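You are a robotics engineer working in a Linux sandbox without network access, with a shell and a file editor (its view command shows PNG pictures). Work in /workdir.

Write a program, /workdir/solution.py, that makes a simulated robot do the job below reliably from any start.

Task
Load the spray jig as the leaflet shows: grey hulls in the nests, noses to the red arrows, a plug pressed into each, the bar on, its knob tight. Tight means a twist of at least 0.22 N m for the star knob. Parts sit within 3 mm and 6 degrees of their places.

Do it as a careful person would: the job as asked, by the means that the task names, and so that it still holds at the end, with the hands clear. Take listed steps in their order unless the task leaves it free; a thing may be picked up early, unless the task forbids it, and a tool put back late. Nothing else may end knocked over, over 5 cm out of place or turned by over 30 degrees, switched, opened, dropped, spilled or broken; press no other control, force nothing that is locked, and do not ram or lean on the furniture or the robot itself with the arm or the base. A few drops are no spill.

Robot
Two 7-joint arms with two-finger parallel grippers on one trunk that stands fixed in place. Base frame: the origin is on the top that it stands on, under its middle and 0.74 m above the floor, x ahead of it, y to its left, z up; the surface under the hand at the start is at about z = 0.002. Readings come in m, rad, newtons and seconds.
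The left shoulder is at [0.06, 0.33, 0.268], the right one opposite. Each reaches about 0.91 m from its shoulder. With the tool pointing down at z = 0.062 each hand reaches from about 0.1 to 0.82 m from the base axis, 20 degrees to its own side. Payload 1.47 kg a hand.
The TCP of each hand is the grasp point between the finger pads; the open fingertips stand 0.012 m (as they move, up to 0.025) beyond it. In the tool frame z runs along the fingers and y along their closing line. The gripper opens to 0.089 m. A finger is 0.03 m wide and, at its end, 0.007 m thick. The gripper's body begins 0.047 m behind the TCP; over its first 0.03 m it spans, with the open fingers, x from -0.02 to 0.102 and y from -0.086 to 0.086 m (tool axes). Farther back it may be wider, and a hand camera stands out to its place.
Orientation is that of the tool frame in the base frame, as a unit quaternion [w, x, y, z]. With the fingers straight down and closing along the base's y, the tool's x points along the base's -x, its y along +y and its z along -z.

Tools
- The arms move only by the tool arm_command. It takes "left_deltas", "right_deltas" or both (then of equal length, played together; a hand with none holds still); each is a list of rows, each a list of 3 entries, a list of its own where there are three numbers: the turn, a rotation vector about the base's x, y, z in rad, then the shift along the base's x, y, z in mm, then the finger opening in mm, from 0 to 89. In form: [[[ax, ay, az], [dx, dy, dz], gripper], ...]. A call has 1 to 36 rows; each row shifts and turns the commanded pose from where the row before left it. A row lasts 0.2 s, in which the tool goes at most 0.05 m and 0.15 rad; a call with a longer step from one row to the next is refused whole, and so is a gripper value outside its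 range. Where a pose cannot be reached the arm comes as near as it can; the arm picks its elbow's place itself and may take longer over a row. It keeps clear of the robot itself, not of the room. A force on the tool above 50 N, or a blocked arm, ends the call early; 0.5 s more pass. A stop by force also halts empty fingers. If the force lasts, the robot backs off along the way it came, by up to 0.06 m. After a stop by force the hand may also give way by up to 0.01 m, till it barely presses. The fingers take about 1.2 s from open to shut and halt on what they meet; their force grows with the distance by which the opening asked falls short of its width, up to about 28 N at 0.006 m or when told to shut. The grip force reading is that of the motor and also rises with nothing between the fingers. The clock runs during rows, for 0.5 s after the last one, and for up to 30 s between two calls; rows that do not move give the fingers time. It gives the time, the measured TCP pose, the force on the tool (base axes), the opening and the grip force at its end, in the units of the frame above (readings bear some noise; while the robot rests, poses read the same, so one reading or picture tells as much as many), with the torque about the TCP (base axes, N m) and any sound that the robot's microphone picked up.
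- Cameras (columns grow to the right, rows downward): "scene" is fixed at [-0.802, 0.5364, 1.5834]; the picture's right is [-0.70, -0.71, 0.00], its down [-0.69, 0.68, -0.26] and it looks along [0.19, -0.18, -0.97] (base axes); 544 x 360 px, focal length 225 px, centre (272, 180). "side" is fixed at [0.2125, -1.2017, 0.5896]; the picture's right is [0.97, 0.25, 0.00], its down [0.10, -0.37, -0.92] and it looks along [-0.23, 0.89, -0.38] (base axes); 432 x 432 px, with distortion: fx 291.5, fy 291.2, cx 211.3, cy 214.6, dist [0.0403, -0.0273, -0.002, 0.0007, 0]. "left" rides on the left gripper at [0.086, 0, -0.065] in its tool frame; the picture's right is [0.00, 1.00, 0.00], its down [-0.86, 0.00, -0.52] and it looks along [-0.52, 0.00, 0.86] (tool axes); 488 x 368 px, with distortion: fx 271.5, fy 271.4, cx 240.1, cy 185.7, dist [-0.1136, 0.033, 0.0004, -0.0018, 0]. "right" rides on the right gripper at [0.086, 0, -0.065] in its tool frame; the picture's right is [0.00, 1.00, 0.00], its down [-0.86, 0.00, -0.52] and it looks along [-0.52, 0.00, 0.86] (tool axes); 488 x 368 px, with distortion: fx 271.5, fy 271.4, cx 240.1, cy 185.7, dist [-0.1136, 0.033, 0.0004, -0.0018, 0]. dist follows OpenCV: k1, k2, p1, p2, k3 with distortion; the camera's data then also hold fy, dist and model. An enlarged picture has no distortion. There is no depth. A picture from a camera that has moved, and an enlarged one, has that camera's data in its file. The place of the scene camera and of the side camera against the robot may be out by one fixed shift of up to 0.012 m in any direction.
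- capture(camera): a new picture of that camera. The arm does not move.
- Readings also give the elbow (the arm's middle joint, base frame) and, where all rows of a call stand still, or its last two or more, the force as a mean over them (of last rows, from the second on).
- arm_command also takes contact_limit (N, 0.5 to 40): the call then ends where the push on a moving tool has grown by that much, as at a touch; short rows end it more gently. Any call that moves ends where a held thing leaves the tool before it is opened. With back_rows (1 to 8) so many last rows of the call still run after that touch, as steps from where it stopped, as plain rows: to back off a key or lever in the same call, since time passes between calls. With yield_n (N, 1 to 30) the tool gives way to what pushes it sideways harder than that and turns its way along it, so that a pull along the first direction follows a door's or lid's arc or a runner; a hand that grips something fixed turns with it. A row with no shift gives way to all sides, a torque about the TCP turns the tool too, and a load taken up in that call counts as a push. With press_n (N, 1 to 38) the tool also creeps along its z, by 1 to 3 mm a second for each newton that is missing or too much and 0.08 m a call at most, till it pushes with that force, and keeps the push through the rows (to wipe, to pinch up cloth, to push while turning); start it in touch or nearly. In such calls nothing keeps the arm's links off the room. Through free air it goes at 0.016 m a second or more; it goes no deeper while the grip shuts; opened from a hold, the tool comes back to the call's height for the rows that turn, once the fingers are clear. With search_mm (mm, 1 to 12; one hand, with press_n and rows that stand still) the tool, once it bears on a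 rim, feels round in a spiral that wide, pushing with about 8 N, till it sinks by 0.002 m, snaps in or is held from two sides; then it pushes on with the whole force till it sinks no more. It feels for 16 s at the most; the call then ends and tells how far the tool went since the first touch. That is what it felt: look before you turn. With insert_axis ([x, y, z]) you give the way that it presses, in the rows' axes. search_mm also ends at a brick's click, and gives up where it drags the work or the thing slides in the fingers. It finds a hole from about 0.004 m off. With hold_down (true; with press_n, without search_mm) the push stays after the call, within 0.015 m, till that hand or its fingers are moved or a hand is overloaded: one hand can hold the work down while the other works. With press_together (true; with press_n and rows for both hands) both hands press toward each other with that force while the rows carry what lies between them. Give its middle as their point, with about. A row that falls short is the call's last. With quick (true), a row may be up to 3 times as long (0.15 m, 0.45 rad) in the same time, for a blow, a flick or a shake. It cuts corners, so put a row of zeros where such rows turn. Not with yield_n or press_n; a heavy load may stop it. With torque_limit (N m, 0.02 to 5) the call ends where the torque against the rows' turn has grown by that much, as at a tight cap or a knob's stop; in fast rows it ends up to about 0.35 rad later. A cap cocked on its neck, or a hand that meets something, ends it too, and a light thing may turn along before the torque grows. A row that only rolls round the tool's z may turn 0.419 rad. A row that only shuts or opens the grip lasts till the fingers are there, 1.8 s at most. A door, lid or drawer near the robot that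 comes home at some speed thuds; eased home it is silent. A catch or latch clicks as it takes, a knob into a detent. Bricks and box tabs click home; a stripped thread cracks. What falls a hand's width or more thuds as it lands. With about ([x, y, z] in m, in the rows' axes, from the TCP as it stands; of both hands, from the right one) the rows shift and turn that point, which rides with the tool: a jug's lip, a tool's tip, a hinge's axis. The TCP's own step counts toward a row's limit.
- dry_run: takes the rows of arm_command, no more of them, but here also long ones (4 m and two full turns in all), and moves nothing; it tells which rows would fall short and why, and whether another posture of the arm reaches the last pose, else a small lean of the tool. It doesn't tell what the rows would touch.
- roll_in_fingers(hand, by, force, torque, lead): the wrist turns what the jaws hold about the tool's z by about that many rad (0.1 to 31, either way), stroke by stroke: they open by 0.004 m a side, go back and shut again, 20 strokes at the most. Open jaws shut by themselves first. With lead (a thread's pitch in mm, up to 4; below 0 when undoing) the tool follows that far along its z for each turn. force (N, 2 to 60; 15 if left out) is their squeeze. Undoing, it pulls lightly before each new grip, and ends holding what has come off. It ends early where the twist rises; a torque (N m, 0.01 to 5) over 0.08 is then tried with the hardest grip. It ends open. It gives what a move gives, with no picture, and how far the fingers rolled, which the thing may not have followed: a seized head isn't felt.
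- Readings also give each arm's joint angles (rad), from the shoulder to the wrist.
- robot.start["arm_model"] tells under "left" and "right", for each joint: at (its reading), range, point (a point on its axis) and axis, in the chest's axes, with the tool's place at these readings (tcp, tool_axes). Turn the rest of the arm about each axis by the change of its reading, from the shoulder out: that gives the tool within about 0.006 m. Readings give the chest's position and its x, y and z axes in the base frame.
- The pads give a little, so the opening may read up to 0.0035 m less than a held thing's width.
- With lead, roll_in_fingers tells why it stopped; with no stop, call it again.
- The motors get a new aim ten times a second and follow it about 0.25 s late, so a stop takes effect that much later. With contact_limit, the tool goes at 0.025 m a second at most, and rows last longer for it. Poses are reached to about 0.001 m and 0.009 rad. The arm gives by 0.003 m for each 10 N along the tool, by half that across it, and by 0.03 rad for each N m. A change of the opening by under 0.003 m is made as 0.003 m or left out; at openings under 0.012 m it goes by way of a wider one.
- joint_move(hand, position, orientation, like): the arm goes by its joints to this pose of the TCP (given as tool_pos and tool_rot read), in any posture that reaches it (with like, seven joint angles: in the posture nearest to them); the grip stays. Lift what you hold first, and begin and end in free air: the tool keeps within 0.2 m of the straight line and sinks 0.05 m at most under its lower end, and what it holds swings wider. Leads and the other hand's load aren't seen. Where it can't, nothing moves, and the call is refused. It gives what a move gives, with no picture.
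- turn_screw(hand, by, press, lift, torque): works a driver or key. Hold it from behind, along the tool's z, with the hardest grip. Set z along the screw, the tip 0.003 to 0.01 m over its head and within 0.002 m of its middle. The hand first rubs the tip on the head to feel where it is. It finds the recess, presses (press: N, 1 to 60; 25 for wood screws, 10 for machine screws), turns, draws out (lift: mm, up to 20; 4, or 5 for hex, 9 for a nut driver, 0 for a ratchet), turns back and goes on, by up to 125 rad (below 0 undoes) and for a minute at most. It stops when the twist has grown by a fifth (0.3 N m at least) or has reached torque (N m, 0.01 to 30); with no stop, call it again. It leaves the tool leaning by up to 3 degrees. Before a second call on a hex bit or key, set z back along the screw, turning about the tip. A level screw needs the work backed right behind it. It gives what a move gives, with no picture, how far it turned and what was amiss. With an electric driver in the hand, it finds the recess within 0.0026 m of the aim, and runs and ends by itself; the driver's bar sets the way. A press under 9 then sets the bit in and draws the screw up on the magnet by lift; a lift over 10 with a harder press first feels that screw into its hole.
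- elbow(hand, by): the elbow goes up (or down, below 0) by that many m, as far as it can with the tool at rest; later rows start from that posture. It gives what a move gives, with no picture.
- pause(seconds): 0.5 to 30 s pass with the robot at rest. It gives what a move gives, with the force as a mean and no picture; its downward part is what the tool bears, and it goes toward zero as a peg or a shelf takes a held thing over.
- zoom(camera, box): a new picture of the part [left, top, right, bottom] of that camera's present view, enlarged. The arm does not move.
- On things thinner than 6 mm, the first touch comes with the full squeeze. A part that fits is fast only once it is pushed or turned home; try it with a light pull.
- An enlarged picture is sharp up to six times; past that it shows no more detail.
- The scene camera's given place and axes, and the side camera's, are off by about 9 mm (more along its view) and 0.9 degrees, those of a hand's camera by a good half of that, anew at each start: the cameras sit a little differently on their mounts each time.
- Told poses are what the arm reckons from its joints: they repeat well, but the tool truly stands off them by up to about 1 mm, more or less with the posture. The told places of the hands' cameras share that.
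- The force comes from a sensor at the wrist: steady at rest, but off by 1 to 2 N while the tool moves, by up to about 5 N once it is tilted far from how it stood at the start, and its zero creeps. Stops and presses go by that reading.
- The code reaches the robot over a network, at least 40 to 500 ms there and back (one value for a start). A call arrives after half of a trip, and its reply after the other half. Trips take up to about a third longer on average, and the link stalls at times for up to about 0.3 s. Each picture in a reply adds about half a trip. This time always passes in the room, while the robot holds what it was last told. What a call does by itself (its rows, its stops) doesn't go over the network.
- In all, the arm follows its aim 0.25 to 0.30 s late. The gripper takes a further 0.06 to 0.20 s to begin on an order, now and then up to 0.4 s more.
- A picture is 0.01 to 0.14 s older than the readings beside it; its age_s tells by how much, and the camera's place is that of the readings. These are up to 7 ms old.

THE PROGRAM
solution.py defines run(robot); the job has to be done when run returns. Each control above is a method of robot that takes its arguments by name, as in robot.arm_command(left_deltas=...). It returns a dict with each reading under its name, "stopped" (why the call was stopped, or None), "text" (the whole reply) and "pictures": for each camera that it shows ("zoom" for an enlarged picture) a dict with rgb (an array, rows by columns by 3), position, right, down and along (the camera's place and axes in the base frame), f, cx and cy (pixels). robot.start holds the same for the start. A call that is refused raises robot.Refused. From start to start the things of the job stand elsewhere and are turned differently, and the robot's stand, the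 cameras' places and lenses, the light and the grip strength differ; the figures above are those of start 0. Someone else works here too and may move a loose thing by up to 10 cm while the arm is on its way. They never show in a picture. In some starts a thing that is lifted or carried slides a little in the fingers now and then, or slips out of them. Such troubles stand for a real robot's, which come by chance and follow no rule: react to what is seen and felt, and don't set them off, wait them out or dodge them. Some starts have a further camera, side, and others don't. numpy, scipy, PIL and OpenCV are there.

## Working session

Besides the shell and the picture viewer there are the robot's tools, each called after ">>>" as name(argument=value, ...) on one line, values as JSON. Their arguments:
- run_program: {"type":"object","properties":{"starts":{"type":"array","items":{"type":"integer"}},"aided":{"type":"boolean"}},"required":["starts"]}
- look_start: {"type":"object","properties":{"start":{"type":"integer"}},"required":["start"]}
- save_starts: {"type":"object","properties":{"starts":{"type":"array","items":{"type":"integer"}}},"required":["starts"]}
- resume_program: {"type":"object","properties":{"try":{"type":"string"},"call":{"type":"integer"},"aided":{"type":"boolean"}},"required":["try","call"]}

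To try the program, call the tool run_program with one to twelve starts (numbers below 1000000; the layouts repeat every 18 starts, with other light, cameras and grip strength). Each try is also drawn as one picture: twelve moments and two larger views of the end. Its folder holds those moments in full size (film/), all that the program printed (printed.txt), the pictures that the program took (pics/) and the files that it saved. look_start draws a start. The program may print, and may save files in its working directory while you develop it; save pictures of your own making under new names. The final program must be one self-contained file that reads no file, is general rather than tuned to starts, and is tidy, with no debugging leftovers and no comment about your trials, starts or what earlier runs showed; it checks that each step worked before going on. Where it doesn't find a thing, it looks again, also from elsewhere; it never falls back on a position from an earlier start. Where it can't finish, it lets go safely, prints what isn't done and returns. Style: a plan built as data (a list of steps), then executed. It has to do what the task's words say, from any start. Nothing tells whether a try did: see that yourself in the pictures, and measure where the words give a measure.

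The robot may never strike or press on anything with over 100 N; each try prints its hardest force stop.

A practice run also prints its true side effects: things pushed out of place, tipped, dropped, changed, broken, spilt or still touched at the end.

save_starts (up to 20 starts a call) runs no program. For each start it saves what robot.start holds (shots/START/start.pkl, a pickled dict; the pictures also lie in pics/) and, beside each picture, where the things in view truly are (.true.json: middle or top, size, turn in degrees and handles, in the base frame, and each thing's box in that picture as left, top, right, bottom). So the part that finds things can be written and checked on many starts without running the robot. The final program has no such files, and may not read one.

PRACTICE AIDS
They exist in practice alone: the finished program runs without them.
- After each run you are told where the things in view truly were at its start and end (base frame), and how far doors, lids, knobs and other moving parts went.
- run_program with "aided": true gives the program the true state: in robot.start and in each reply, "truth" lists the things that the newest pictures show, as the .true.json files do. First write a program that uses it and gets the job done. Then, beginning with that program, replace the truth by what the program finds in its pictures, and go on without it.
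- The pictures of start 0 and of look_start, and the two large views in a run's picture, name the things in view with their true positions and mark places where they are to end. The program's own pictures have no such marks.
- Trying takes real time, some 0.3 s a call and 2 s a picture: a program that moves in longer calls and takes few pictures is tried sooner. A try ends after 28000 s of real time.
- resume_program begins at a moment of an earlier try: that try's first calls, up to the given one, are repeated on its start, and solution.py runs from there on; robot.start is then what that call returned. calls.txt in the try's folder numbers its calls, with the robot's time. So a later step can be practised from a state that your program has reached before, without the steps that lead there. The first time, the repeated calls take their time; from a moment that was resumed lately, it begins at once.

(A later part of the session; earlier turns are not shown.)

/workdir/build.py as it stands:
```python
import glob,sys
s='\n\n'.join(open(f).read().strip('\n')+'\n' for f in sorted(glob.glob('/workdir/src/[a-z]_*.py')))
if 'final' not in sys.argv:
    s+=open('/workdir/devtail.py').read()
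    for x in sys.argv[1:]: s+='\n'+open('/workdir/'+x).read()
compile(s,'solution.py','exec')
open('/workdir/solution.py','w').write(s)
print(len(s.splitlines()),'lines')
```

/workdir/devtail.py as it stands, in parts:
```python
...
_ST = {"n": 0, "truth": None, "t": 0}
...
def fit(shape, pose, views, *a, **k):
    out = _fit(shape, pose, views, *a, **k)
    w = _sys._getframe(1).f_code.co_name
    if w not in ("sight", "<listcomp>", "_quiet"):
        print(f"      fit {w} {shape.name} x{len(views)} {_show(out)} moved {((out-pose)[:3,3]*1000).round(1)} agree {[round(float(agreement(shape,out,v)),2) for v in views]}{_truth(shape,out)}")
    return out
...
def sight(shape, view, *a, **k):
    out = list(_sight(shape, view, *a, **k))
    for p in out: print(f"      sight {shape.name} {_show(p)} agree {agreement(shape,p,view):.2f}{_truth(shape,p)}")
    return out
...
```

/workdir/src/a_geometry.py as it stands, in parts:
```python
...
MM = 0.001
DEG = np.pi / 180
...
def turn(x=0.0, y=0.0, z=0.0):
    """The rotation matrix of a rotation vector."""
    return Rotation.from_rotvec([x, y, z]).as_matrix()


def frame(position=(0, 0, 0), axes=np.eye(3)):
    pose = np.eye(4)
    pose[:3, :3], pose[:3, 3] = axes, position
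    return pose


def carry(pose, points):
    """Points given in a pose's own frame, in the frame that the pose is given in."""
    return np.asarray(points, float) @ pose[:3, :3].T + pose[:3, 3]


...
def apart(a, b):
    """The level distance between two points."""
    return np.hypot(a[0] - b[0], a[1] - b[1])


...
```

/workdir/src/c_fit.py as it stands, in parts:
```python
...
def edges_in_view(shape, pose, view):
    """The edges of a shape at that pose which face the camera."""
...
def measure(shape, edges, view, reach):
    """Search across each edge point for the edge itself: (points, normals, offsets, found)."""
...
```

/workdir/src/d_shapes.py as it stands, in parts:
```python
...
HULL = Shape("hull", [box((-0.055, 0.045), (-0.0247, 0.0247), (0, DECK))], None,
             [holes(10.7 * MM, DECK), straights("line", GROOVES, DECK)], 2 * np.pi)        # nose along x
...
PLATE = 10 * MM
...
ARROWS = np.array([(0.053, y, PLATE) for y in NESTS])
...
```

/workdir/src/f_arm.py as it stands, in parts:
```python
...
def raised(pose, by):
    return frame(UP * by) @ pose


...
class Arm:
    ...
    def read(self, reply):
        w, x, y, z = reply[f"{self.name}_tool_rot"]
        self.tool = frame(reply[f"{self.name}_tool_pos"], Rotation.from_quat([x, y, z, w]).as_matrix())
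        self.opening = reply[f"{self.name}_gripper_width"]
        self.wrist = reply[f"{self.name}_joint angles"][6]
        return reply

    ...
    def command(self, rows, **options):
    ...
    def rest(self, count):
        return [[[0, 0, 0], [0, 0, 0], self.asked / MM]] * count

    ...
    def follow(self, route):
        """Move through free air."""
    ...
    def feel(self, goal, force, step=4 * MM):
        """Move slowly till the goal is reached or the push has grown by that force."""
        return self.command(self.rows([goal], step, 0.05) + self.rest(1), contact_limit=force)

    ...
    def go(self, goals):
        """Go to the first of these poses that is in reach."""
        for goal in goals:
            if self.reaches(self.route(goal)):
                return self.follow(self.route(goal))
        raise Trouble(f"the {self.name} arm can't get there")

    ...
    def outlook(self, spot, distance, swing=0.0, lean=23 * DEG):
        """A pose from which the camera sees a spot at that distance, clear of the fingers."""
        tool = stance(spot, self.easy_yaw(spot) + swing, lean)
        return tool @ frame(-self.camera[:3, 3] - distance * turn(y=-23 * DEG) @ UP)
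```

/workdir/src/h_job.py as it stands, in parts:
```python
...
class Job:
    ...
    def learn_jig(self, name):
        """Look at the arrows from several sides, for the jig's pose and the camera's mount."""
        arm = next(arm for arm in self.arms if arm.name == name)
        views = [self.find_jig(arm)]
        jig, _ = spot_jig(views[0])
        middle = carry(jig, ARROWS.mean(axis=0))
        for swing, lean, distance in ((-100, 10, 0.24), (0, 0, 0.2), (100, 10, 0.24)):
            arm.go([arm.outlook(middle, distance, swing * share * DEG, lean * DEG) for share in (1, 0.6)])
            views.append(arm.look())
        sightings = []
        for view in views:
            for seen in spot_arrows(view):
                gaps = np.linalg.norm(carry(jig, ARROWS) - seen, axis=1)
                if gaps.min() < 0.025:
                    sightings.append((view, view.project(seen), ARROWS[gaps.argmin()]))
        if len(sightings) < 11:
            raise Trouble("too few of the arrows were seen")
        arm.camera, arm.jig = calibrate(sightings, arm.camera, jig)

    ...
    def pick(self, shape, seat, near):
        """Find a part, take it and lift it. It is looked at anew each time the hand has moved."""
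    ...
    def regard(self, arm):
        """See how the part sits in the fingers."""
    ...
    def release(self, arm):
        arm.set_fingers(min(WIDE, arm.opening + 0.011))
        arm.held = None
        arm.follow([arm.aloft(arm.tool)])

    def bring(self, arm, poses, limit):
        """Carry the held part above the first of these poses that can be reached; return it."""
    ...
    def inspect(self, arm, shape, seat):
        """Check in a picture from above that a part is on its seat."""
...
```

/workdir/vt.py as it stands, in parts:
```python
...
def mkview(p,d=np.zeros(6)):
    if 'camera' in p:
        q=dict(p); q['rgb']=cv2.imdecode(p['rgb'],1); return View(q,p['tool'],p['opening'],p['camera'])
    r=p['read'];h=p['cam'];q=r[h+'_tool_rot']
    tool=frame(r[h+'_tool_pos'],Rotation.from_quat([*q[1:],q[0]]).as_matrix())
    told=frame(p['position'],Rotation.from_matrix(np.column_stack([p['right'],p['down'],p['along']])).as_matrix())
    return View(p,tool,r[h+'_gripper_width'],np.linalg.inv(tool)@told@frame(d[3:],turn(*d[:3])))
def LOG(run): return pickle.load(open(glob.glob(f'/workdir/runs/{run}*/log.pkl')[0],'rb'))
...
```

```bash
cd /workdir && for s in 0 3 8; do echo == $s; grep -E "PROBE|CAL|regard hull|genexpr" runs/014_start$s/printed.txt | cut -c1-200; done
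```

```text
== 0
      CAL [ 85.2  -2.6 -62.8] [-0.1  2.6  7. ] [314.6 60.1 0.8] yaw 179.7 up(0.0,0.0,1.00) res [0.2 0.1 0.1 0.1 0.2 0.2 0.1 0.1 0.1 0.1 0.3 0.3 0.1 0.1 0.2]
      CAL [ 83.3   1.6 -65.1] [-2.6  3.2  1.8] [314.7 59.4 0.0] yaw -179.8 up(0.0,0.0,1.00) res [0.2 0.1 0.1 0.3 0.1 0.2 0.2 0.3 0.2 0.  0.2 0.1 0.1 0.2 0.2]
      fit regard hull x1 [465.5 -318.3 80.1] yaw -173.6 up(-0.6,-0.1,1.00) moved [1.  0.  0.4] agree [0.97] | true [0.468, -0.318, 0.09] yaw -84.0 tilt 0 err [0.4 0.  0.9]
      fit regard hull x1 [314.8 13.3 80.4] yaw -179.6 up(0.1,0.1,1.00) moved [ 0.2 -0.   0.1] agree [0.92] | true [0.317, 0.014, 0.09] yaw -90.0 tilt 1 err [ 0.8 -0.7  1.1]
PROBE right 0 0 [-0.5 -0.1  1.1]
PROBE right -2 0 [-1.8  0.2  1. ]
PROBE right -4 0 [-4.1 -0.4  1.4]
PROBE right -6 0 [-5.8 -0.1  1.9]
PROBE right 2 0 [1.8 0.2 1.2]
PROBE right 4 0 [ 3.6 -0.2  2.3]
PROBE right -1 1.5 [-0.8  0.8  1.1]
PROBE right -1 3 [-1.1  3.5  5.4]
PROBE right -1 -1.5 [-1.1 -0.9  4.3]
PROBE right -1 -3 [-1.1 -3.6  5.3]
PROBE in [-1.  -0.4  1.2]
PROBE side (8, 0) [ 4.9 -0.1  2.7]
PROBE side (-10, 0) [-2.  -0.4  1.1]
PROBE side (-1, 6) [-0.6  1.   1.7]
PROBE side (-1, -6) [-1.2 -0.4  1.9]
      fit regard hull x1 [315.7 13.5 12.6] yaw -179.5 up(-0.2,-0.1,1.00) moved [-0.1 -0.  -0.1] agree [0.94] | true [0.318, 0.014, 0.022] yaw -90.0 tilt 1 err [ 0.7 -0.5  1.4]
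PROBE end [-0.9 -0.1  2.6]
      fit <genexpr> hull x1 [314.5 13.4 10.0] yaw -179.5 up(0.0,0.0,1.00) moved [-0.3 -0.1  0. ] agree [0.98] | true [0.318, 0.014, 0.021] yaw -90.0 tilt 0 err [-0.5 -0.6 -0.2]
      fit regard hull x1 [335.3 407.6 81.0] yaw -165.6 up(0.2,0.2,1.00) moved [0.2 0.3 0.2] agree [0.96] | true [0.338, 0.408, 0.09] yaw -75.0 tilt 0 err [0.3 0.4 1.7]
      fit regard hull x1 [315.5 105.9 80.1] yaw 179.8 up(-0.6,0.0,1.00) moved [ 0.4 -0.   0.1] agree [0.94] | true [0.318, 0.105, 0.089] yaw -90.0 tilt 1 err [0.3 0.9 1.8]
PROBE left 0 0 [-0.2  0.4  1. ]
PROBE left -2 0 [-2.3 -0.1  3.4]
PROBE left -4 0 [-4.  -0.1  0.8]
PROBE left -6 0 [-6.1 -0.1  1.8]
PROBE left 2 0 [ 1.1 -0.1  0.8]
PROBE left 4 0 [3.7 0.4 3.6]
PROBE left -1 1.5 [-0.9  1.   4.3]
PROBE left -1 3 [-1.5  3.2  4.6]
PROBE left -1 -1.5 [-0.9 -0.8  3.3]
PROBE left -1 -3 [-1.8 -3.3  4.8]
PROBE in [-0.7 -0.2  0.7]
PROBE side (8, 0) [ 4.8 -0.   2.3]
PROBE side (-10, 0) [-1.6  0.2  0.6]
PROBE side (-1, 6) [-0.8  0.1  0.6]
PROBE side (-1, -6) [-1.5 -0.8  2.1]
      fit regard hull x1 [315.4 106.3 12.4] yaw 179.4 up(0.0,0.0,1.00) moved [-0.1 -0.  -0. ] agree [0.94] | true [0.318, 0.106, 0.022] yaw -90.0 tilt 0 err [0.4 0.3 1.1]
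PROBE end [-0.5 -0.3  1.6]
      fit <genexpr> hull x1 [314.7 106.1 10.8] yaw 179.4 up(0.0,0.0,1.00) moved [-0.2  0.   0. ] agree [0.98] | true [0.318, 0.106, 0.021] yaw -90.0 tilt 0 err [-0.3  0.1  0.6]
== 3
      CAL [ 83.8   3.2 -60.2] [-10.7   0.3  -4.7] [365.0 10.1 0.0] yaw 180.0 up(0.0,0.0,1.00) res [0.1 0.2 0.  0.1 0.1 0.1 0.1 0.3 0.2 0.1 0.1 0.2 0.1 0.1 0.1]
      CAL [ 82.7  -0.7 -61.8] [ 0.7 -1.5 -2. ] [364.5 10.4 0.1] yaw -180.0 up(0.0,0.0,1.00) res [0.1 0.1 0.1 0.1 0.2 0.1 0.2 0.3 0.1 0.1 0.2 0.1 0.1 0.1 0.2]
      fit regard hull x1 [367.7 -355.3 81.3] yaw -171.8 up(-0.3,-0.3,1.00) moved [2.2 0.4 1. ] agree [0.96] | true [0.369, -0.355, 0.091] yaw -82.0 tilt 0 err [1.6 0.1 1.1]
      fit regard hull x1 [364.2 -36.1 79.8] yaw -179.8 up(0.2,-0.1,1.00) moved [-0.2  0.  -0.1] agree [0.96] | true [0.367, -0.037, 0.09] yaw -90.0 tilt 1 err [0.3 0.9 0.6]
PROBE right 0 0 [-0.1  0.5  1.2]
PROBE right -2 0 [-1.8 -0.6  3.4]
PROBE right -4 0 [-4.1  0.3  1. ]
PROBE right -6 0 [-5.9 -0.5  1.6]
PROBE right 2 0 [1.9 0.3 1.4]
PROBE right 4 0 [3.5 0.  1.6]
PROBE right -1 1.5 [-1.3  0.5  0.9]
PROBE right -1 3 [-0.9  3.6  5.1]
PROBE right -1 -1.5 [-0.9 -1.4  4.6]
PROBE right -1 -3 [-1.  -3.3  4.7]
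PROBE in [-1.6 -0.5  0.8]
PROBE side (8, 0) [ 4.  -0.7  2.1]
PROBE side (-10, 0) [-5.5  0.7  1.6]
PROBE side (-1, 6) [-1.   0.7  0.9]
PROBE side (-1, -6) [-0.8 -0.8  1.1]
      fit regard hull x1 [365.6 -36.0 12.0] yaw -180.0 up(-0.0,0.1,1.00) moved [0. 0. 0.] agree [0.97] | true [0.368, -0.036, 0.022] yaw -90.0 tilt 0 err [0.5 0.1 0.8]
PROBE end [-1.   0.4  1.9]
      fit <genexpr> hull x1 [364.4 -35.9 10.1] yaw -179.9 up(0.0,0.0,1.00) moved [-0.2 -0.3  0. ] agree [0.98] | true [0.368, -0.036, 0.021] yaw -90.0 tilt 0 err [-0.6  0.1 -0.1]
      fit regard hull x1 [346.1 385.2 79.8] yaw 172.8 up(-0.7,0.1,1.00) moved [ 0.9 -0.1  0.3] agree [0.97] | true [0.348, 0.385, 0.09] yaw -97.0 tilt 0 err [ 1.  -0.1  0.6]
      fit regard hull x1 [365.3 56.1 79.8] yaw 179.8 up(0.2,0.1,1.00) moved [0.2 0.  0.1] agree [0.96] | true [0.367, 0.056, 0.09] yaw -90.0 tilt 1 err [1.3 0.1 0.6]
PROBE left 0 0 [-0.3  0.2  1.3]
PROBE left -2 0 [-2.4  0.1  1.2]
PROBE left -4 0 [-3.9  0.1  1. ]
PROBE left -6 0 [-5.3 -0.4  1.8]
PROBE left 2 0 [ 1.6 -0.   0.9]
PROBE left 4 0 [3.6 0.1 1.2]
PROBE left -1 1.5 [-1.1  0.7  3.9]
PROBE left -1 3 [-1.1  3.5  4.8]
PROBE left -1 -1.5 [-1.3 -0.7  1.3]
PROBE left -1 -3 [-1.1 -3.6  4.9]
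PROBE in [-1.6  0.6  1.2]
PROBE side (8, 0) [ 6.3 -0.6  2.9]
PROBE side (-10, 0) [-4.7  0.   1.4]
PROBE side (-1, 6) [-0.7  0.5  1.3]
PROBE side (-1, -6) [-0.5 -0.7  2.6]
      fit regard hull x1 [365.7 56.2 11.8] yaw 180.0 up(0.1,0.2,1.00) moved [ 0. -0.  0.] agree [0.96] | true [0.367, 0.056, 0.022] yaw -90.0 tilt 1 err [1.8 0.3 0.5]
PROBE end [-0.8 -0.1  1.7]
      fit <genexpr> hull x1 [364.0 56.4 10.0] yaw -180.0 up(0.0,0.0,1.00) moved [-1.   0.3  0. ] agree [0.97] | true [0.367, 0.056, 0.021] yaw -90.0 tilt 0 err [-0.   0.4 -0.2]
== 8
      CAL [ 91.4   0.3 -75.8] [ 3.1 -1.9 13.8] [364.7 9.9 -0.3] yaw 179.8 up(0.0,0.0,1.00) res [0.2 0.  0.1 0.1 0.2 0.1 0.1 0.2 0.2 0.2 0.3 0.1 0.2 0.1 0.1]
      CAL [ 82.    4.2 -58.3] [-0.9  4.4 12.5] [365.3 9.6 0.3] yaw 179.4 up(0.0,0.0,1.00) res [0.1 0.1 0.1 0.  0.2 0.1 0.1 0.1 0.  0.1 0.1 0.1 0.1 0.1 0. ]
      fit regard hull x1 [437.7 -317.4 80.4] yaw -6.4 up(-0.4,0.0,1.00) moved [ 0.8 -0.4  0.1] agree [0.97] | true [0.432, -0.316, 0.091] yaw 84.0 tilt 0 err [ 2.7 -1.1  0.1]
      fit regard hull x1 [364.2 -36.4 80.3] yaw 178.9 up(0.1,0.2,1.00) moved [-0.1 -0.  -0. ] agree [0.93] | true [0.369, -0.037, 0.09] yaw -91.0 tilt 0 err [-1.8  0.6  1.1]
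PROBE right 0 0 [-0.6 -0.6  0.4]
PROBE right -2 0 [-2.  -0.3  0.4]
PROBE right -4 0 [-4.3 -0.3  1.1]
PROBE right -6 0 [-5.7 -0.3  1.9]
PROBE right 2 0 [ 1.2 -0.2  0.6]
PROBE right 4 0 [ 4.  -0.5  1.1]
PROBE right -1 1.5 [-1.2  1.7  4.4]
PROBE right -1 3 [-1.1  2.7  4.6]
PROBE right -1 -1.5 [-0.9 -1.2  0.6]
PROBE right -1 -3 [-1.1 -2.6  3.9]
PROBE in [-1.2 -1.   0.3]
PROBE side (8, 0) [ 6.1 -0.4  1.6]
PROBE side (-10, 0) [-4.2 -0.3  0.7]
PROBE side (-1, 6) [-0.2 -0.2  0.9]
PROBE side (-1, -6) [-0.8 -1.3  0.9]
      fit regard hull x1 [366.0 -36.0 11.7] yaw 179.5 up(-0.3,0.1,1.00) moved [0.  0.  0.1] agree [0.93] | true [0.371, -0.036, 0.022] yaw -90.0 tilt 1 err [-2.   0.   0.5]
PROBE end [-1.2 -0.4  1.5]
      fit <genexpr> hull x1 [366.6 -35.6 10.3] yaw 179.3 up(0.0,0.0,1.00) moved [1.8 0.8 0. ] agree [0.91] | true [0.371, -0.036, 0.021] yaw -90.0 tilt 0 err [-1.4  0.4  0. ]
```

```bash
cd /workdir && python3 - <<'E'
p='/workdir/src/h_job.py'; s=open(p).read()
s=s.replace('''        middle = carry(jig, ARROWS.mean(axis=0))
        for swing, lean, distance in ((-100, 10, 0.24), (0, 0, 0.2), (100, 10, 0.24)):
            arm.go([arm.outlook(middle, distance, swing * share * DEG, lean * DEG) for share in (1, 0.6)])
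''','''        for y, swing, lean, distance in ((0.08, -90, 15, 0.24), (0, 0, 0, 0.2), (-0.08, 90, 15, 0.24)):
            spot = carry(jig, (0.053, y * arm.side, PLATE))
            arm.go([arm.outlook(spot, distance, swing * share * DEG, lean * DEG) for share in (1, 0.6)])
''').replace("len(sightings) < 11","len(sightings) < 10")
open(p,'w').write(s)
E
cat > x2.py <<'E'
def _run(robot):
    job=Job(robot)
    job.learn_jig("left"); job.learn_jig("right")
    for y in (0.046,):
        seat=frame((0,y,PLATE))
        arm=job.pick(HULL,seat,carry(job.arms[0].jig,(-0.05,np.sign(y)*0.35,0)))
        pose=job.bring(arm,[arm.jig@seat],5)
        job.regard(arm)
        G=np.linalg.inv(arm.grip)
        def rel(): return (np.linalg.inv(pose)@arm.tool@arm.grip)[:3,3].round(4)*1000
        def at(x,y,z,a): return pose@frame(np.array([x,y,z])*MM,turn(z=a*DEG))@G
        for yy,a,w in ((1.5,0,3),(-1.5,0,3),(2.5,0,4),(-2.5,0,6),(1.5,1,4),(0,1.5,4),(0,0,4)):
            arm.follow([at(0,yy,8,a)]); arm.feel(at(0,yy,-3,a),3,2*MM); print('PROBE',arm.name,yy,a,w,rel(),_ST['t'])
            r=arm.command(arm.rest(3),press_n=8,search_mm=w); arm.aim=arm.tool
            print('PROBE  ->',rel(),_ST['t'],r[arm.name+'_contact_force'],r['stopped'],[l for l in r['text'].splitlines() if not l.startswith(('left','right','chest','time'))])
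            arm.follow([raised(arm.tool,0.008)])
        job.regard(arm)
        for yy in (1.5,-1.5,0):
            arm.follow([at(0,yy,8,0)]); arm.feel(at(0,yy,-3,0),3,2*MM); print('PROBE wiggle',yy,rel(),_ST['t'])
            rows=[[[0,0,0],[0,d*0.5,0],0] for d in [0,0]+[1]*3+[-1]*6+[1]*3+[0,0]]
            r=arm.command(rows,press_n=3); print('PROBE  ->',rel(),_ST['t'],r[arm.name+'_contact_force'],r['stopped'])
            if yy: arm.follow([raised(arm.tool,0.008)])
        job.release(arm)
        job.seated[HULL,y]=HULL,job.inspect(arm,HULL,seat)
E
python3 build.py x2.py
cat > t_m.py <<'E'
exec(open('vt.py').read())
# residuals of the hull's marks with z fixed at the known floor
import collections
acc=collections.defaultdict(list)
for run in ('014_start0','014_start3','014_start8'):
    for i,p in enumerate(LOG(run)):
        if not p['tag'].startswith(('look<pick','look<inspect')): continue
        v=mkview(p); z=0.010 if 'inspect' in p['tag'] else 0.006
        z+=p['jig'][2,3]
        for pose in sight(HULL,v):
            if apart(pose[:3,3],v.tool[:3,3])>0.04: continue
            pose[2,3]=z; pose=fit(HULL,pose,[v],(5*MM,5*MM,0,0,0,0.1))
            free=fit(HULL,pose,[v],(5*MM,5*MM,5*MM,0,0,0.1))
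            o=[]
            for e in edges_in_view(HULL,pose,v):
                P,N,off,f=measure(HULL,e,v,1.5*MM); L=carry(np.linalg.inv(pose),P); n=N@pose[:3,:3]
                if e.kind=='hole': o.append(('hole',np.median(off[f])))
                else:
                    for name,m in (('y+',abs(L[:,1]-.0177)<1e-4),('y-',abs(L[:,1]+.0177)<1e-4)): o.append((name,np.median((off/n[:,1])[m&f])))
                    for x in (-38.2,-43.3,-31.2,-16.3,-3.3,10.7):
                        m=(abs(L[:,0]-x*MM)<1e-5)&(abs(n[:,0])>0.3)&f
                        o.append((x,np.median((off/n[:,0])[m]) if m.sum()>2 else np.nan))
            print(run,i,p['tag'][5:12],'eye',(carry(np.linalg.inv(pose),v.eye)*1000).round(0),'dz %.1f'%((free-pose)[2,3]*1000),' '.join(f'{a}:{b*1000:.2f}' for a,b in o))
E
python3 t_m.py
```

```text
1122 lines
014_start0 9 pick<_r eye [-109.    1.  151.] dz 1.5 hole:-0.03 y+:0.36 y-:-0.31 -38.2:-0.09 -43.3:0.53 -31.2:0.09 -16.3:0.05 -3.3:0.03 10.7:-0.01
014_start0 10 pick<_r eye [-107.    3.   95.] dz 0.7 hole:0.04 y+:0.26 y-:-0.25 -38.2:0.14 -43.3:0.56 -31.2:0.01 -16.3:-0.13 -3.3:-0.03 10.7:-0.34
014_start0 14 inspect eye [-108.    2.  156.] dz 1.4 hole:-0.01 y+:0.31 y-:-0.39 -38.2:-0.04 -43.3:0.34 -31.2:0.17 -16.3:-0.09 -3.3:0.05 10.7:-0.04
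014_start0 16 pick<_r eye [-110.   -1.  148.] dz 1.4 hole:-0.17 y+:0.26 y-:-0.23 -38.2:-0.24 -43.3:0.38 -31.2:0.06 -16.3:-0.06 -3.3:-0.05 10.7:-0.23
014_start0 17 pick<_r eye [  3. 110.  92.] dz -1.6 hole:-0.01 y+:0.07 y-:1.15 -38.2:nan -43.3:nan -31.2:nan -16.3:-0.27 -3.3:0.11 10.7:-0.37
014_start0 21 inspect eye [-110.   -3.  153.] dz 1.9 hole:-0.16 y+:0.38 y-:-0.26 -38.2:-0.31 -43.3:0.35 -31.2:-0.06 -16.3:0.00 -3.3:-0.01 10.7:-0.09
014_start3 9 pick<_r eye [-107.   -0.  148.] dz 1.2 hole:-0.08 y+:0.30 y-:-0.28 -38.2:-0.10 -43.3:0.47 -31.2:0.20 -16.3:-0.04 -3.3:0.08 10.7:-0.17
014_start3 10 pick<_r eye [-107.   -0.   91.] dz 0.4 hole:-0.01 y+:0.18 y-:-0.16 -38.2:0.05 -43.3:0.61 -31.2:-0.03 -16.3:-0.13 -3.3:-0.17 10.7:-0.55
014_start3 14 inspect eye [-107.   -1.  152.] dz 1.8 hole:-0.10 y+:0.30 y-:-0.35 -38.2:-0.22 -43.3:0.34 -31.2:0.03 -16.3:-0.06 -3.3:0.13 10.7:-0.15
014_start3 16 pick<_r eye [-108.    3.  147.] dz 1.4 hole:0.04 y+:0.34 y-:-0.32 -38.2:-0.05 -43.3:0.48 -31.2:0.11 -16.3:0.09 -3.3:0.03 10.7:-0.23
014_start3 17 pick<_r eye [  9. 108.  90.] dz -0.8 hole:-0.05 y+:0.47 y-:0.97 -38.2:0.57 -43.3:nan -31.2:nan -16.3:-0.47 -3.3:0.09 10.7:-1.60
014_start8 9 pick<_r eye [ 57.  -4. 144.] dz 1.3 hole:0.05 y+:0.31 y-:-0.24 -38.2:-0.35 -43.3:-0.03 -31.2:0.01 -16.3:-0.02 -3.3:-0.06 10.7:-0.20
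014_start8 10 pick<_r eye [56. -5. 87.] dz 0.1 hole:-0.04 y+:0.06 y-:-0.07 -38.2:-0.13 -43.3:-0.17 -31.2:0.34 -16.3:0.12 -3.3:0.30 10.7:-0.13
014_start8 14 inspect eye [ 57.  -3. 148.] dz 1.4 hole:0.04 y+:0.31 y-:-0.31 -38.2:-1.71 -43.3:-0.23 -31.2:0.09 -16.3:0.04 -3.3:-0.18 10.7:-0.13
014_start8 16 pick<_r eye [-116.   -0.  163.] dz 1.2 hole:0.06 y+:0.36 y-:-0.17 -38.2:0.00 -43.3:0.43 -31.2:0.12 -16.3:0.09 -3.3:0.06 10.7:-0.18
```

>>> run_program(starts=[0,3,5,8], aided=true)

```text
start 0: the program ran to its end; ended at 181 s after 67 calls; force stops 0; side effects: jig hull is still touched; picture: runs/015_start0/film.png
truly, at the start (base frame, m): primed hull middle [0.313, 0.486, 0.017], turned -70.0 degrees; primed hull middle [0.338, 0.408, 0.017], turned -75.0 degrees; primed hull middle [0.456, -0.237, 0.017], turned 100.0 degrees; primed hull middle [0.468, -0.318, 0.017], turned -84.0 degrees; clamp bar middle [0.438, 0.065, 0.008], turned -96.0 degrees; masking plug middle [0.224, 0.372, 0.015], turned -72.0 degrees; masking plug middle [0.338, -0.254, 0.015], turned -82.0 degrees; masking plug middle [0.349, -0.335, 0.015], turned -82.0 degrees; star knob middle [0.158, -0.115, 0.011], turned 157.0 degrees; blue kitting tray middle [0.283, 0.434, 0.007], turned -72.0 degrees; leaflet middle [0.599, 0.06, 0.133], turned -91.0 degrees
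truly, at the end (base frame, m): primed hull middle [0.313, 0.486, 0.017], turned -70.0 degrees; primed hull middle [0.338, 0.408, 0.017], turned -75.0 degrees; primed hull middle [0.456, -0.237, 0.017], turned 100.0 degrees; primed hull middle [0.324, 0.005, 0.027], turned -93.0 degrees; clamp bar middle [0.438, 0.065, 0.008], turned -96.0 degrees; masking plug middle [0.338, -0.254, 0.015], turned -82.0 degrees; masking plug middle [0.349, -0.335, 0.015], turned -82.0 degrees; star knob middle [0.158, -0.115, 0.011], turned 157.0 degrees; leaflet middle [0.599, 0.06, 0.133], turned -91.0 degrees; blue kitting tray middle [0.418, -0.284, 0.007], turned -82.0 degrees; blue kitting tray middle [0.283, 0.434, 0.007], turned -72.0 degrees
two sides; the commanded pose is now the measured one 
PROBE  -> [-0.3 -0.6 -1.4] 145.8 [-0.5, 0.7, 0.5] stopped in row 3 (right hand): it sank and bears again, or is held from two sides; the commanded pose is now the measured one ['the right tool went since the first touch: [-0.0001, -0.0006, -0.0004]', 'stopped in row 3 (right hand): it sank and bears again, or is held from two sides; the commanded pose is now the measured one']
   #59 147s r follow<_run [338.4  12.6  44.6] [179.8  -0.3  -0.1] q7 0.44 F[-0.2, 0.1, -0.6] w49.5  
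   #60 149s r follow<_run [338.4  10.9  46. ] [-179.2   -0.3   -0.1] q7 0.43 F[0.0, -0.2, -0.3] w49.5  
   #61 150s r feel<_run [338.1  11.4  40.6] [-179.2   -0.3   -0.1] q7 0.42 F[0.1, -0.2, 0.6] w49.5 TOUCH 
PROBE right 1.5 1 4 [0.1 1.2 2.3] 150.3
   #62 157s r _run [338.9  13.3  36.6] [179.1   0.    0.2] q7 0.43 F[-0.4, -0.4, 0.8] w49.9 stopped in row 3 (right hand): it sank and bears again, or is held from two sides; the commanded pose is now the measured one 
PROBE  -> [-0.8 -1.2 -1.8] 157.2 [-0.4, -0.4, 0.8] stopped in row 3 (right hand): it sank and bears again, or is held from two sides; the commanded pose is now the measured one ['the right tool went since the first touch: [0.0006, 0.0018, -0.0037]', 'stopped in row 3 (right hand): it sank and bears again, or is held from two sides; the commanded pose is now the measured one']
   #63 159s r follow<_run [339.2  13.2  44.6] [178.9   0.    0.3] q7 0.45 F[0.0, 0.0, -0.3] w49.9  
   #64 160s r follow<_run [338.4  12.6  46.2] [-178.9   -0.5   -0.1] q7 0.41 F[0.2, 0.0, -0.5] w49.9  
   #65 162s r feel<_run [338.8  13.5  38.6] [-178.9   -0.3   -0. ] q7 0.40 F[0.5, 0.9, 0.4] w49.9 TOUCH 
PROBE right 0 1.5 4 [-0.6 -0.7  0.3] 161.9
   #66 179s r _run [341.2  12.6  37. ] [178.5  -0.4  -0.8] q7 0.38 F[-7.6, 10.0, 6.7] w49.9  
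PROBE  -> [-3.  -1.3 -1.3] 179.3 [-7.6, 10.0, 6.7] None ['the right tool went since the first touch: [0.0021, -0.001, -0.0014]']
   #67 181s r follow<_run [345.7   3.5  41.6] [176.8  -0.5  -0.4] q7 0.40 F[0.3, 0.0, -0.8] w49.9  
CRASH Traceback (most recent call last):
  File "solution.py", line 1093, in run
    _run(_Proxy(robot))
    ~~~~^^^^^^^^^^^^^^^
  File "solution.py", line 1114, in _run
    arm.follow([raised(arm.tool,0.008)])
    ~~~~~~~~~~^^^^^^^^^^^^^^^^^^^^^^^^^^
  File "solution.py", line 588, in follow
    raise Trouble(f"the {self.name} arm fell short")
<run_path>.Trouble: the right arm fell short

END real 198s cpu 3s robot 181s calls 67 pics 13

start 3: the program ran to its end; ended at 121 s after 51 calls; force stops 0; side effects: jig hull is still touched; picture: runs/015_start3/film.png
truly, at the start (base frame, m): primed hull middle [0.348, 0.384, 0.017], turned -97.0 degrees; primed hull middle [0.335, 0.304, 0.017], turned -102.0 degrees; primed hull middle [0.355, -0.275, 0.017], turned 102.0 degrees; primed hull middle [0.369, -0.356, 0.017], turned -82.0 degrees; clamp bar middle [0.51, 0.041, 0.008], turned -91.0 degrees; masking plug middle [0.23, 0.404, 0.015], turned -99.0 degrees; masking plug middle [0.217, 0.323, 0.015], turned -99.0 degrees; masking plug middle [0.237, -0.295, 0.015], turned -80.0 degrees; masking plug middle [0.251, -0.376, 0.015], turned -80.0 degrees; star knob middle [0.178, 0.058, 0.011], turned 75.0 degrees; leaflet middle [0.643, -0.027, 0.133], turned -88.0 degrees; blue kitting tray middle [0.318, -0.323, 0.007], turned -80.0 degrees; blue kitting tray middle [0.297, 0.351, 0.007], turned -99.0 degrees
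truly, at the end (base frame, m): primed hull middle [0.348, 0.384, 0.017], turned -97.0 degrees; primed hull middle [0.335, 0.304, 0.017], turned -102.0 degrees; primed hull middle [0.355, -0.275, 0.017], turned 102.0 degrees; primed hull middle [0.362, -0.047, 0.027], turned -90.0 degrees; clamp bar middle [0.51, 0.041, 0.008], turned -91.0 degrees; masking plug middle [0.23, 0.404, 0.015], turned -99.0 degrees; masking plug middle [0.217, 0.323, 0.015], turned -99.0 degrees; masking plug middle [0.237, -0.295, 0.015], turned -80.0 degrees; masking plug middle [0.251, -0.376, 0.015], turned -80.0 degrees; star knob middle [0.178, 0.058, 0.011], turned 75.0 degrees; leaflet middle [0.643, -0.027, 0.133], turned -88.0 degrees; blue kitting tray middle [0.318, -0.323, 0.007], turned -80.0 degrees; blue kitting tray middle [0.297, 0.351, 0.007], turned -99.0 degrees
    fit pick hull x2 [365.7 -355.5 6.0] yaw -172.3 up(0.0,0.0,1.00) moved [ 0.2  0.3 -0. ] agree [0.94, 0.98] | true [0.369, -0.356, 0.017] yaw -82.0 tilt 0 err [-0.4  0.9 -0.3]
   #38 70s r set_fingers<pick<_run [ 390.4 -352.3   35.8] [-172.1    0.1    0. ] q7 -0.24 F[0.2, 0.0, 0.5] w49.6  
   #39 72s r follow<pick<_run [ 390.7 -352.2  110. ] [-172.2    0.2    0. ] q7 -0.34 F[0.1, 0.2, -0.7] w49.6  
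   #40 pic11 r look<regard<pick<_run
      fit regard hull x1 [367.2 -354.9 80.7] yaw -172.1 up(-0.5,-0.0,1.00) moved [1.2 0.7 0.6] agree [0.97] | true [0.37, -0.355, 0.091] yaw -82.0 tilt 0 err [0.1 0.5 0.5]
   #42 77s r follow<bring<_run [388.4 -36.8 109.3] [-180.    -0.3   -0.1] q7 0.86 F[0.0, 0.1, -0.7] w49.6  
   #43 pic12 r look<regard<_run
      fit regard hull x1 [364.5 -36.2 80.3] yaw -179.9 up(0.0,-0.1,1.00) moved [0. 0. 0.] agree [0.97] | true [0.367, -0.037, 0.09] yaw -90.0 tilt 0 err [0.5 0.8 1. ]
   #44 79s r follow<_run [387.5 -38.   47. ] [179.9  -0.5   0. ] q7 1.04 F[0.1, 0.2, -0.6] w49.6  
   #45 80s r feel<_run [389.1 -37.4  43.7] [179.9  -0.5  -0.1] q7 1.05 F[0.5, 0.8, -0.2] w49.6 TOUCH 
PROBE right 1.5 0 3 [-0.8  1.   4.5] 80.4
   #46 98s r _run [392.  -35.8  39.7] [178.9   0.2   0.5] q7 1.08 F[0.8, -3.3, 5.5] w50.0  
PROBE  -> [-4.  -0.7  0.2] 98.2 [0.8, -3.3, 5.5] None ['the right tool went since the first touch: [0.0039, 0.0006, -0.0001]']
   #47 100s r follow<_run [390.1 -34.9  45.6] [178.9   0.3   0.5] q7 1.07 F[0.0, 0.1, -0.6] w50.0  
   #48 101s r follow<_run [387.  -34.6  45.8] [179.8  -0.5   0.1] q7 1.03 F[0.1, 0.0, -0.6] w50.0  
   #49 102s r feel<_run [387.3 -35.2  41.9] [179.8  -0.5   0.1] q7 1.04 F[0.1, -0.2, -0.8] w50.0 TOUCH 
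PROBE right -1.5 0 3 [ 1.  -1.1  2.7] 102.5
   #50 120s r _run [381.5 -36.5  39.9] [-179.8   -1.3   -0.3] q7 1.00 F[-3.8, 13.1, 5.6] w49.6  
PROBE  -> [7.2 0.2 1. ] 120.0 [-3.8, 13.1, 5.6] None ['the right tool went since the first touch: [-0.0057, -0.0017, 0.0003]']
   #51 121s r follow<_run [382.7 -46.7  44. ] [-179.9   -1.3    0.6] q7 0.98 F[0.0, -0.1, -0.6] w49.6  
CRASH Traceback (most recent call last):
  File "solution.py", line 1093, in run
    _run(_Proxy(robot))
    ~~~~^^^^^^^^^^^^^^^
  File "solution.py", line 1114, in _run
    arm.follow([raised(arm.tool,0.008)])
    ~~~~~~~~~~^^^^^^^^^^^^^^^^^^^^^^^^^^
  File "solution.py", line 588, in follow
    raise Trouble(f"the {self.name} arm fell short")
<run_path>.Trouble: the right arm fell short

END real 127s cpu 3s robot 121s calls 51 pics 13

start 5: the program ran to its end; ended at 190 s after 71 calls; force stops 0; side effects: jig hull is still touched; picture: runs/015_start5/film.png
truly, at the start (base frame, m): primed hull middle [0.366, 0.371, 0.017], turned -86.0 degrees; primed hull middle [0.368, 0.289, 0.017], turned -91.0 degrees; primed hull middle [0.387, -0.374, 0.017], turned 91.0 degrees; primed hull middle [0.385, -0.456, 0.017], turned -93.0 degrees; clamp bar middle [0.503, -0.081, 0.008], turned -89.0 degrees; masking plug middle [0.246, 0.367, 0.015], turned -88.0 degrees; masking plug middle [0.248, 0.285, 0.015], turned -88.0 degrees; masking plug middle [0.267, -0.371, 0.015], turned -91.0 degrees; masking plug middle [0.265, -0.453, 0.015], turned -91.0 degrees; star knob middle [0.125, 0.032, 0.011], turned 24.0 degrees; blue kitting tray middle [0.322, 0.328, 0.007], turned -88.0 degrees; leaflet middle [0.641, -0.12, 0.133], turned -91.0 degrees; blue kitting tray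 middle [0.341, -0.414, 0.007], turned -91.0 degrees
truly, at the end (base frame, m): primed hull middle [0.366, 0.371, 0.017], turned -86.0 degrees; primed hull middle [0.368, 0.289, 0.017], turned -91.0 degrees; primed hull middle [0.376, -0.096, 0.025], turned -91.0 degrees; primed hull middle [0.385, -0.456, 0.017], turned -93.0 degrees; clamp bar middle [0.503, -0.081, 0.008], turned -89.0 degrees; masking plug middle [0.248, 0.285, 0.015], turned -88.0 degrees; masking plug middle [0.267, -0.371, 0.015], turned -91.0 degrees; masking plug middle [0.265, -0.453, 0.015], turned -91.0 degrees; star knob middle [0.125, 0.032, 0.011], turned 24.0 degrees; leaflet middle [0.641, -0.12, 0.133], turned -91.0 degrees; blue kitting tray middle [0.341, -0.414, 0.007], turned -91.0 degrees; blue kitting tray middle [0.322, 0.328, 0.007], turned -88.0 degrees
0.1, -0.7] w49.6  
   #60 134s r follow<_run [391.2 -87.3  47. ] [ 0.9 -0.5 -0. ] q7 -1.67 F[0.1, -0.3, -0.6] w49.6  
   #61 135s r feel<_run [391.3 -87.5  43.4] [ 0.8 -0.5 -0. ] q7 -1.66 F[0.2, 0.9, -0.3] w49.6 TOUCH 
PROBE right 1.5 1 4 [-0.2  1.   4.4] 135.2
   #62 153s r _run [389.3 -88.   39.8] [-0.2 -0.7  1.5] q7 -1.65 F[5.6, 10.8, 5.6] w49.6  
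PROBE  -> [1.7 0.3 0.7] 152.9 [5.6, 10.8, 5.6] None ['the right tool went since the first touch: [-0.0018, -0.0015, 0.0004]']
   #63 154s r follow<_run [386.4 -93.2  43.9] [-1.  -0.2  0.9] q7 -1.65 F[0.8, 1.3, 2.5] w49.6  
   #64 156s r follow<_run [389.2 -89.7  43.4] [ 0.7 -0.2 -0.6] q7 -1.67 F[0.3, 0.1, -0.4] w49.6  
   #65 157s r feel<_run [389.8 -88.9  43.5] [ 0.7 -0.2 -0.6] q7 -1.67 F[0.3, -0.2, 0.7] w49.6 TOUCH 
PROBE right 0 1.5 4 [1.4 2.7 4.6] 156.8
   #66 167s r _run [385.8 -87.4  40.3] [-0.1  1.3  0.8] q7 -1.68 F[0.1, 1.1, 0.6] w49.6 stopped in row 3 (right hand): it sank and bears again, or is held from two sides; the commanded pose is now the measured one 
PROBE  -> [6.2 0.1 2.1] 167.3 [0.1, 1.1, 0.6] stopped in row 3 (right hand): it sank and bears again, or is held from two sides; the commanded pose is now the measured one ['the right tool went since the first touch: [-0.0039, 0.0014, -0.0031]', 'stopped in row 3 (right hand): it sank and bears again, or is held from two sides; the commanded pose is now the measured one']
   #67 169s r follow<_run [385.4 -87.5  47.8] [-0.2  1.3  0.8] q7 -1.68 F[-0.1, 0.0, -0.8] w49.6  
   #68 170s r follow<_run [391.3 -86.6  47.3] [-0.2 -0.6 -0.3] q7 -1.66 F[0.3, 0.3, -0.9] w49.6  
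   #69 172s r feel<_run [391.2 -86.5  39.4] [-0.2 -0.5 -0.2] q7 -1.66 F[0.5, 0.3, 0.2] w49.6 TOUCH 
PROBE right 0 0 4 [-0.1 -0.3  0.4] 171.7
   #70 189s r _run [392.3 -87.5  39.4] [-0.  -0.6  0.2] q7 -1.67 F[-8.9, 13.2, 6.7] w49.6  
PROBE  -> [-1.2  0.6  0.3] 189.0 [-8.9, 13.2, 6.7] None ['the right tool went since the first touch: [0.0006, -0.001, 0.0]']
   #71 190s r follow<_run [397.2 -96.2  42.9] [-0.5 -0.6 -0.7] q7 -1.69 F[0.1, -0.2, 0.4] w49.6  
CRASH Traceback (most recent call last):
  File "solution.py", line 1093, in run
    _run(_Proxy(robot))
    ~~~~^^^^^^^^^^^^^^^
  File "solution.py", line 1114, in _run
    arm.follow([raised(arm.tool,0.008)])
    ~~~~~~~~~~^^^^^^^^^^^^^^^^^^^^^^^^^^
  File "solution.py", line 588, in follow
    raise Trouble(f"the {self.name} arm fell short")
<run_path>.Trouble: the right arm fell short

END real 203s cpu 3s robot 190s calls 71 pics 13

start 8: the program ran to its end; ended at 225 s after 86 calls; force stops 0; side effects: none; picture: runs/015_start8/film.png
truly, at the start (base frame, m): primed hull middle [0.473, 0.425, 0.017], turned -72.0 degrees; primed hull middle [0.497, 0.346, 0.017], turned -77.0 degrees; primed hull middle [0.432, -0.316, 0.017], turned 85.0 degrees; primed hull middle [0.421, -0.397, 0.017], turned -99.0 degrees; clamp bar middle [0.48, -0.011, 0.008], turned -94.0 degrees; masking plug middle [0.358, 0.391, 0.015], turned -74.0 degrees; masking plug middle [0.382, 0.312, 0.015], turned -74.0 degrees; masking plug middle [0.313, -0.3, 0.015], turned -97.0 degrees; masking plug middle [0.302, -0.381, 0.015], turned -97.0 degrees; star knob middle [0.159, -0.034, 0.011], turned 150.0 degrees; blue kitting tray middle [0.382, -0.35, 0.007], turned -97.0 degrees; blue kitting tray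 middle [0.442, 0.373, 0.007], turned -74.0 degrees; leaflet middle [0.639, -0.009, 0.133], turned -90.0 degrees
truly, at the end (base frame, m): primed hull middle [0.473, 0.425, 0.017], turned -72.0 degrees; primed hull middle [0.497, 0.346, 0.017], turned -77.0 degrees; primed hull middle [0.37, -0.036, 0.021], turned -91.0 degrees; primed hull middle [0.421, -0.397, 0.017], turned -99.0 degrees; clamp bar middle [0.48, -0.011, 0.008], turned -94.0 degrees; masking plug middle [0.358, 0.391, 0.015], turned -74.0 degrees; masking plug middle [0.382, 0.312, 0.015], turned -74.0 degrees; masking plug middle [0.313, -0.3, 0.015], turned -97.0 degrees; masking plug middle [0.302, -0.381, 0.015], turned -97.0 degrees; star knob middle [0.159, -0.034, 0.011], turned 150.0 degrees; leaflet middle [0.639, -0.009, 0.133], turned -90.0 degrees; blue kitting tray middle [0.382, -0.35, 0.007], turned -97.0 degrees; blue kitting tray middle [0.442, 0.373, 0.007], turned -74.0 degrees
0  
   #69 182s r feel<_run [390.3 -36.4  38.7] [-0.1 -0.3 -0.1] q7 -2.10 F[-0.3, -0.7, 0.7] w50.0 TOUCH 
PROBE right 0 0 4 [ 0.8  0.4 -0.5] 182.0
   #70 199s r _run [387.9 -36.   38.2] [ 1.1 -1.   1.1] q7 -2.12 F[5.9, 8.7, 5.4] w50.0  
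PROBE  -> [ 2.9 -0.  -1.3] 199.2 [5.9, 8.7, 5.4] None ['the right tool went since the first touch: [-0.0028, -0.0002, -0.0004]']
   #71 200s r follow<_run [382.6 -39.9  41.9] [ 2.4 -0.3  0.2] q7 -2.15 F[-0.2, 1.4, 4.9] w50.0  
   #72 pic13 r look<regard<_run
      fit regard hull x1 [356.1 -40.7 15.3] yaw -177.9 up(1.4,-0.1,1.00) moved [-0.4  0.1  2.6] agree [0.95] | true [0.361, -0.041, 0.026] yaw -88.0 tilt 1 err [-1.6  0.4 -0.1]
   #73 202s r follow<_run [387.6 -41.3  42.6] [ 0.5  0.2 -0.2] q7 -2.13 F[0.0, -0.2, -1.0] w50.0  
   #74 203s r feel<_run [387.9 -41.4  41.7] [ 0.5  0.1 -0.2] q7 -2.13 F[0.1, 0.0, 0.1] w50.0 TOUCH 
PROBE wiggle 1.5 [3.8 5.6 5.3] 202.7
   #75 206s r _run [387.8 -41.1  41.6] [ 0.3  0.  -0.3] q7 -2.12 F[0.1, -0.9, 1.0] w50.0  
PROBE  -> [3.9 5.3 5.2] 206.5 [0.1, -0.9, 1.0] None
   #76 208s r follow<_run [387.3 -41.2  48.4] [ 0.5  0.  -0.3] q7 -2.14 F[-0.2, -0.4, -1.1] w50.0  
   #77 209s r follow<_run [391.6 -34.5  46.4] [-0.  -0.6  0.2] q7 -2.11 F[0.0, -0.1, -0.8] w50.0  
   #78 210s r feel<_run [391.  -34.7  41. ] [-0.  -0.6  0.2] q7 -2.10 F[-0.1, -0.7, 0.0] w50.0 TOUCH 
PROBE wiggle -1.5 [ 0.4 -1.5  4.3] 210.4
   #79 214s r _run [391.2 -35.3  38.1] [ 0.2 -0.6  0.1] q7 -2.09 F[-1.0, -3.4, 1.4] w50.0  
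PROBE  -> [ 0.2 -0.8  1.4] 214.2 [-1.0, -3.4, 1.4] None
   #80 215s r follow<_run [391.1 -34.4  45.5] [-0.  -0.6  0.2] q7 -2.11 F[0.0, 0.2, -1.0] w50.0  
   #81 217s r follow<_run [391.  -35.2  47.1] [-0.5 -0.6 -0.3] q7 -2.10 F[-0.1, -0.2, -1.0] w50.0  
   #82 219s r feel<_run [391.3 -35.7  38.1] [-0.5 -0.6 -0.3] q7 -2.08 F[-0.3, -0.7, 0.7] w50.0 TOUCH 
PROBE wiggle 0 [ 0.1 -0.5  1.4] 218.6
   #83 222s r _run [391.6 -36.1  38. ] [-0.5 -0.6 -0.3] q7 -2.08 F[-0.2, 0.1, 1.1] w50.0  
PROBE  -> [-0.2 -0.1  1.3] 222.3 [-0.2, 0.1, 1.1] None
   #84 224s r set_fingers<release<_run [391.7 -35.9  36.9] [-0.5 -0.6 -0.3] q7 -2.08 F[-0.2, 0.3, 0.2] w61.2  
   #85 225s r follow<release<_run [390.5 -35.4 100.4] [-0.5 -0.6 -0.3] q7 -2.25 F[-0.2, -0.1, 0.0] w61.2  
   #86 pic14 r look<inspect<_run
      fit <genexpr> hull x1 [366.0 -35.7 10.0] yaw 179.2 up(0.0,0.0,1.00) moved [0.9 0.2 0. ] agree [0.91] | true [0.37, -0.036, 0.021] yaw -91.0 tilt 0 err [-1.   0.2 -0.3]
END real 250s cpu 3s robot 225s calls 86 pics 15
```

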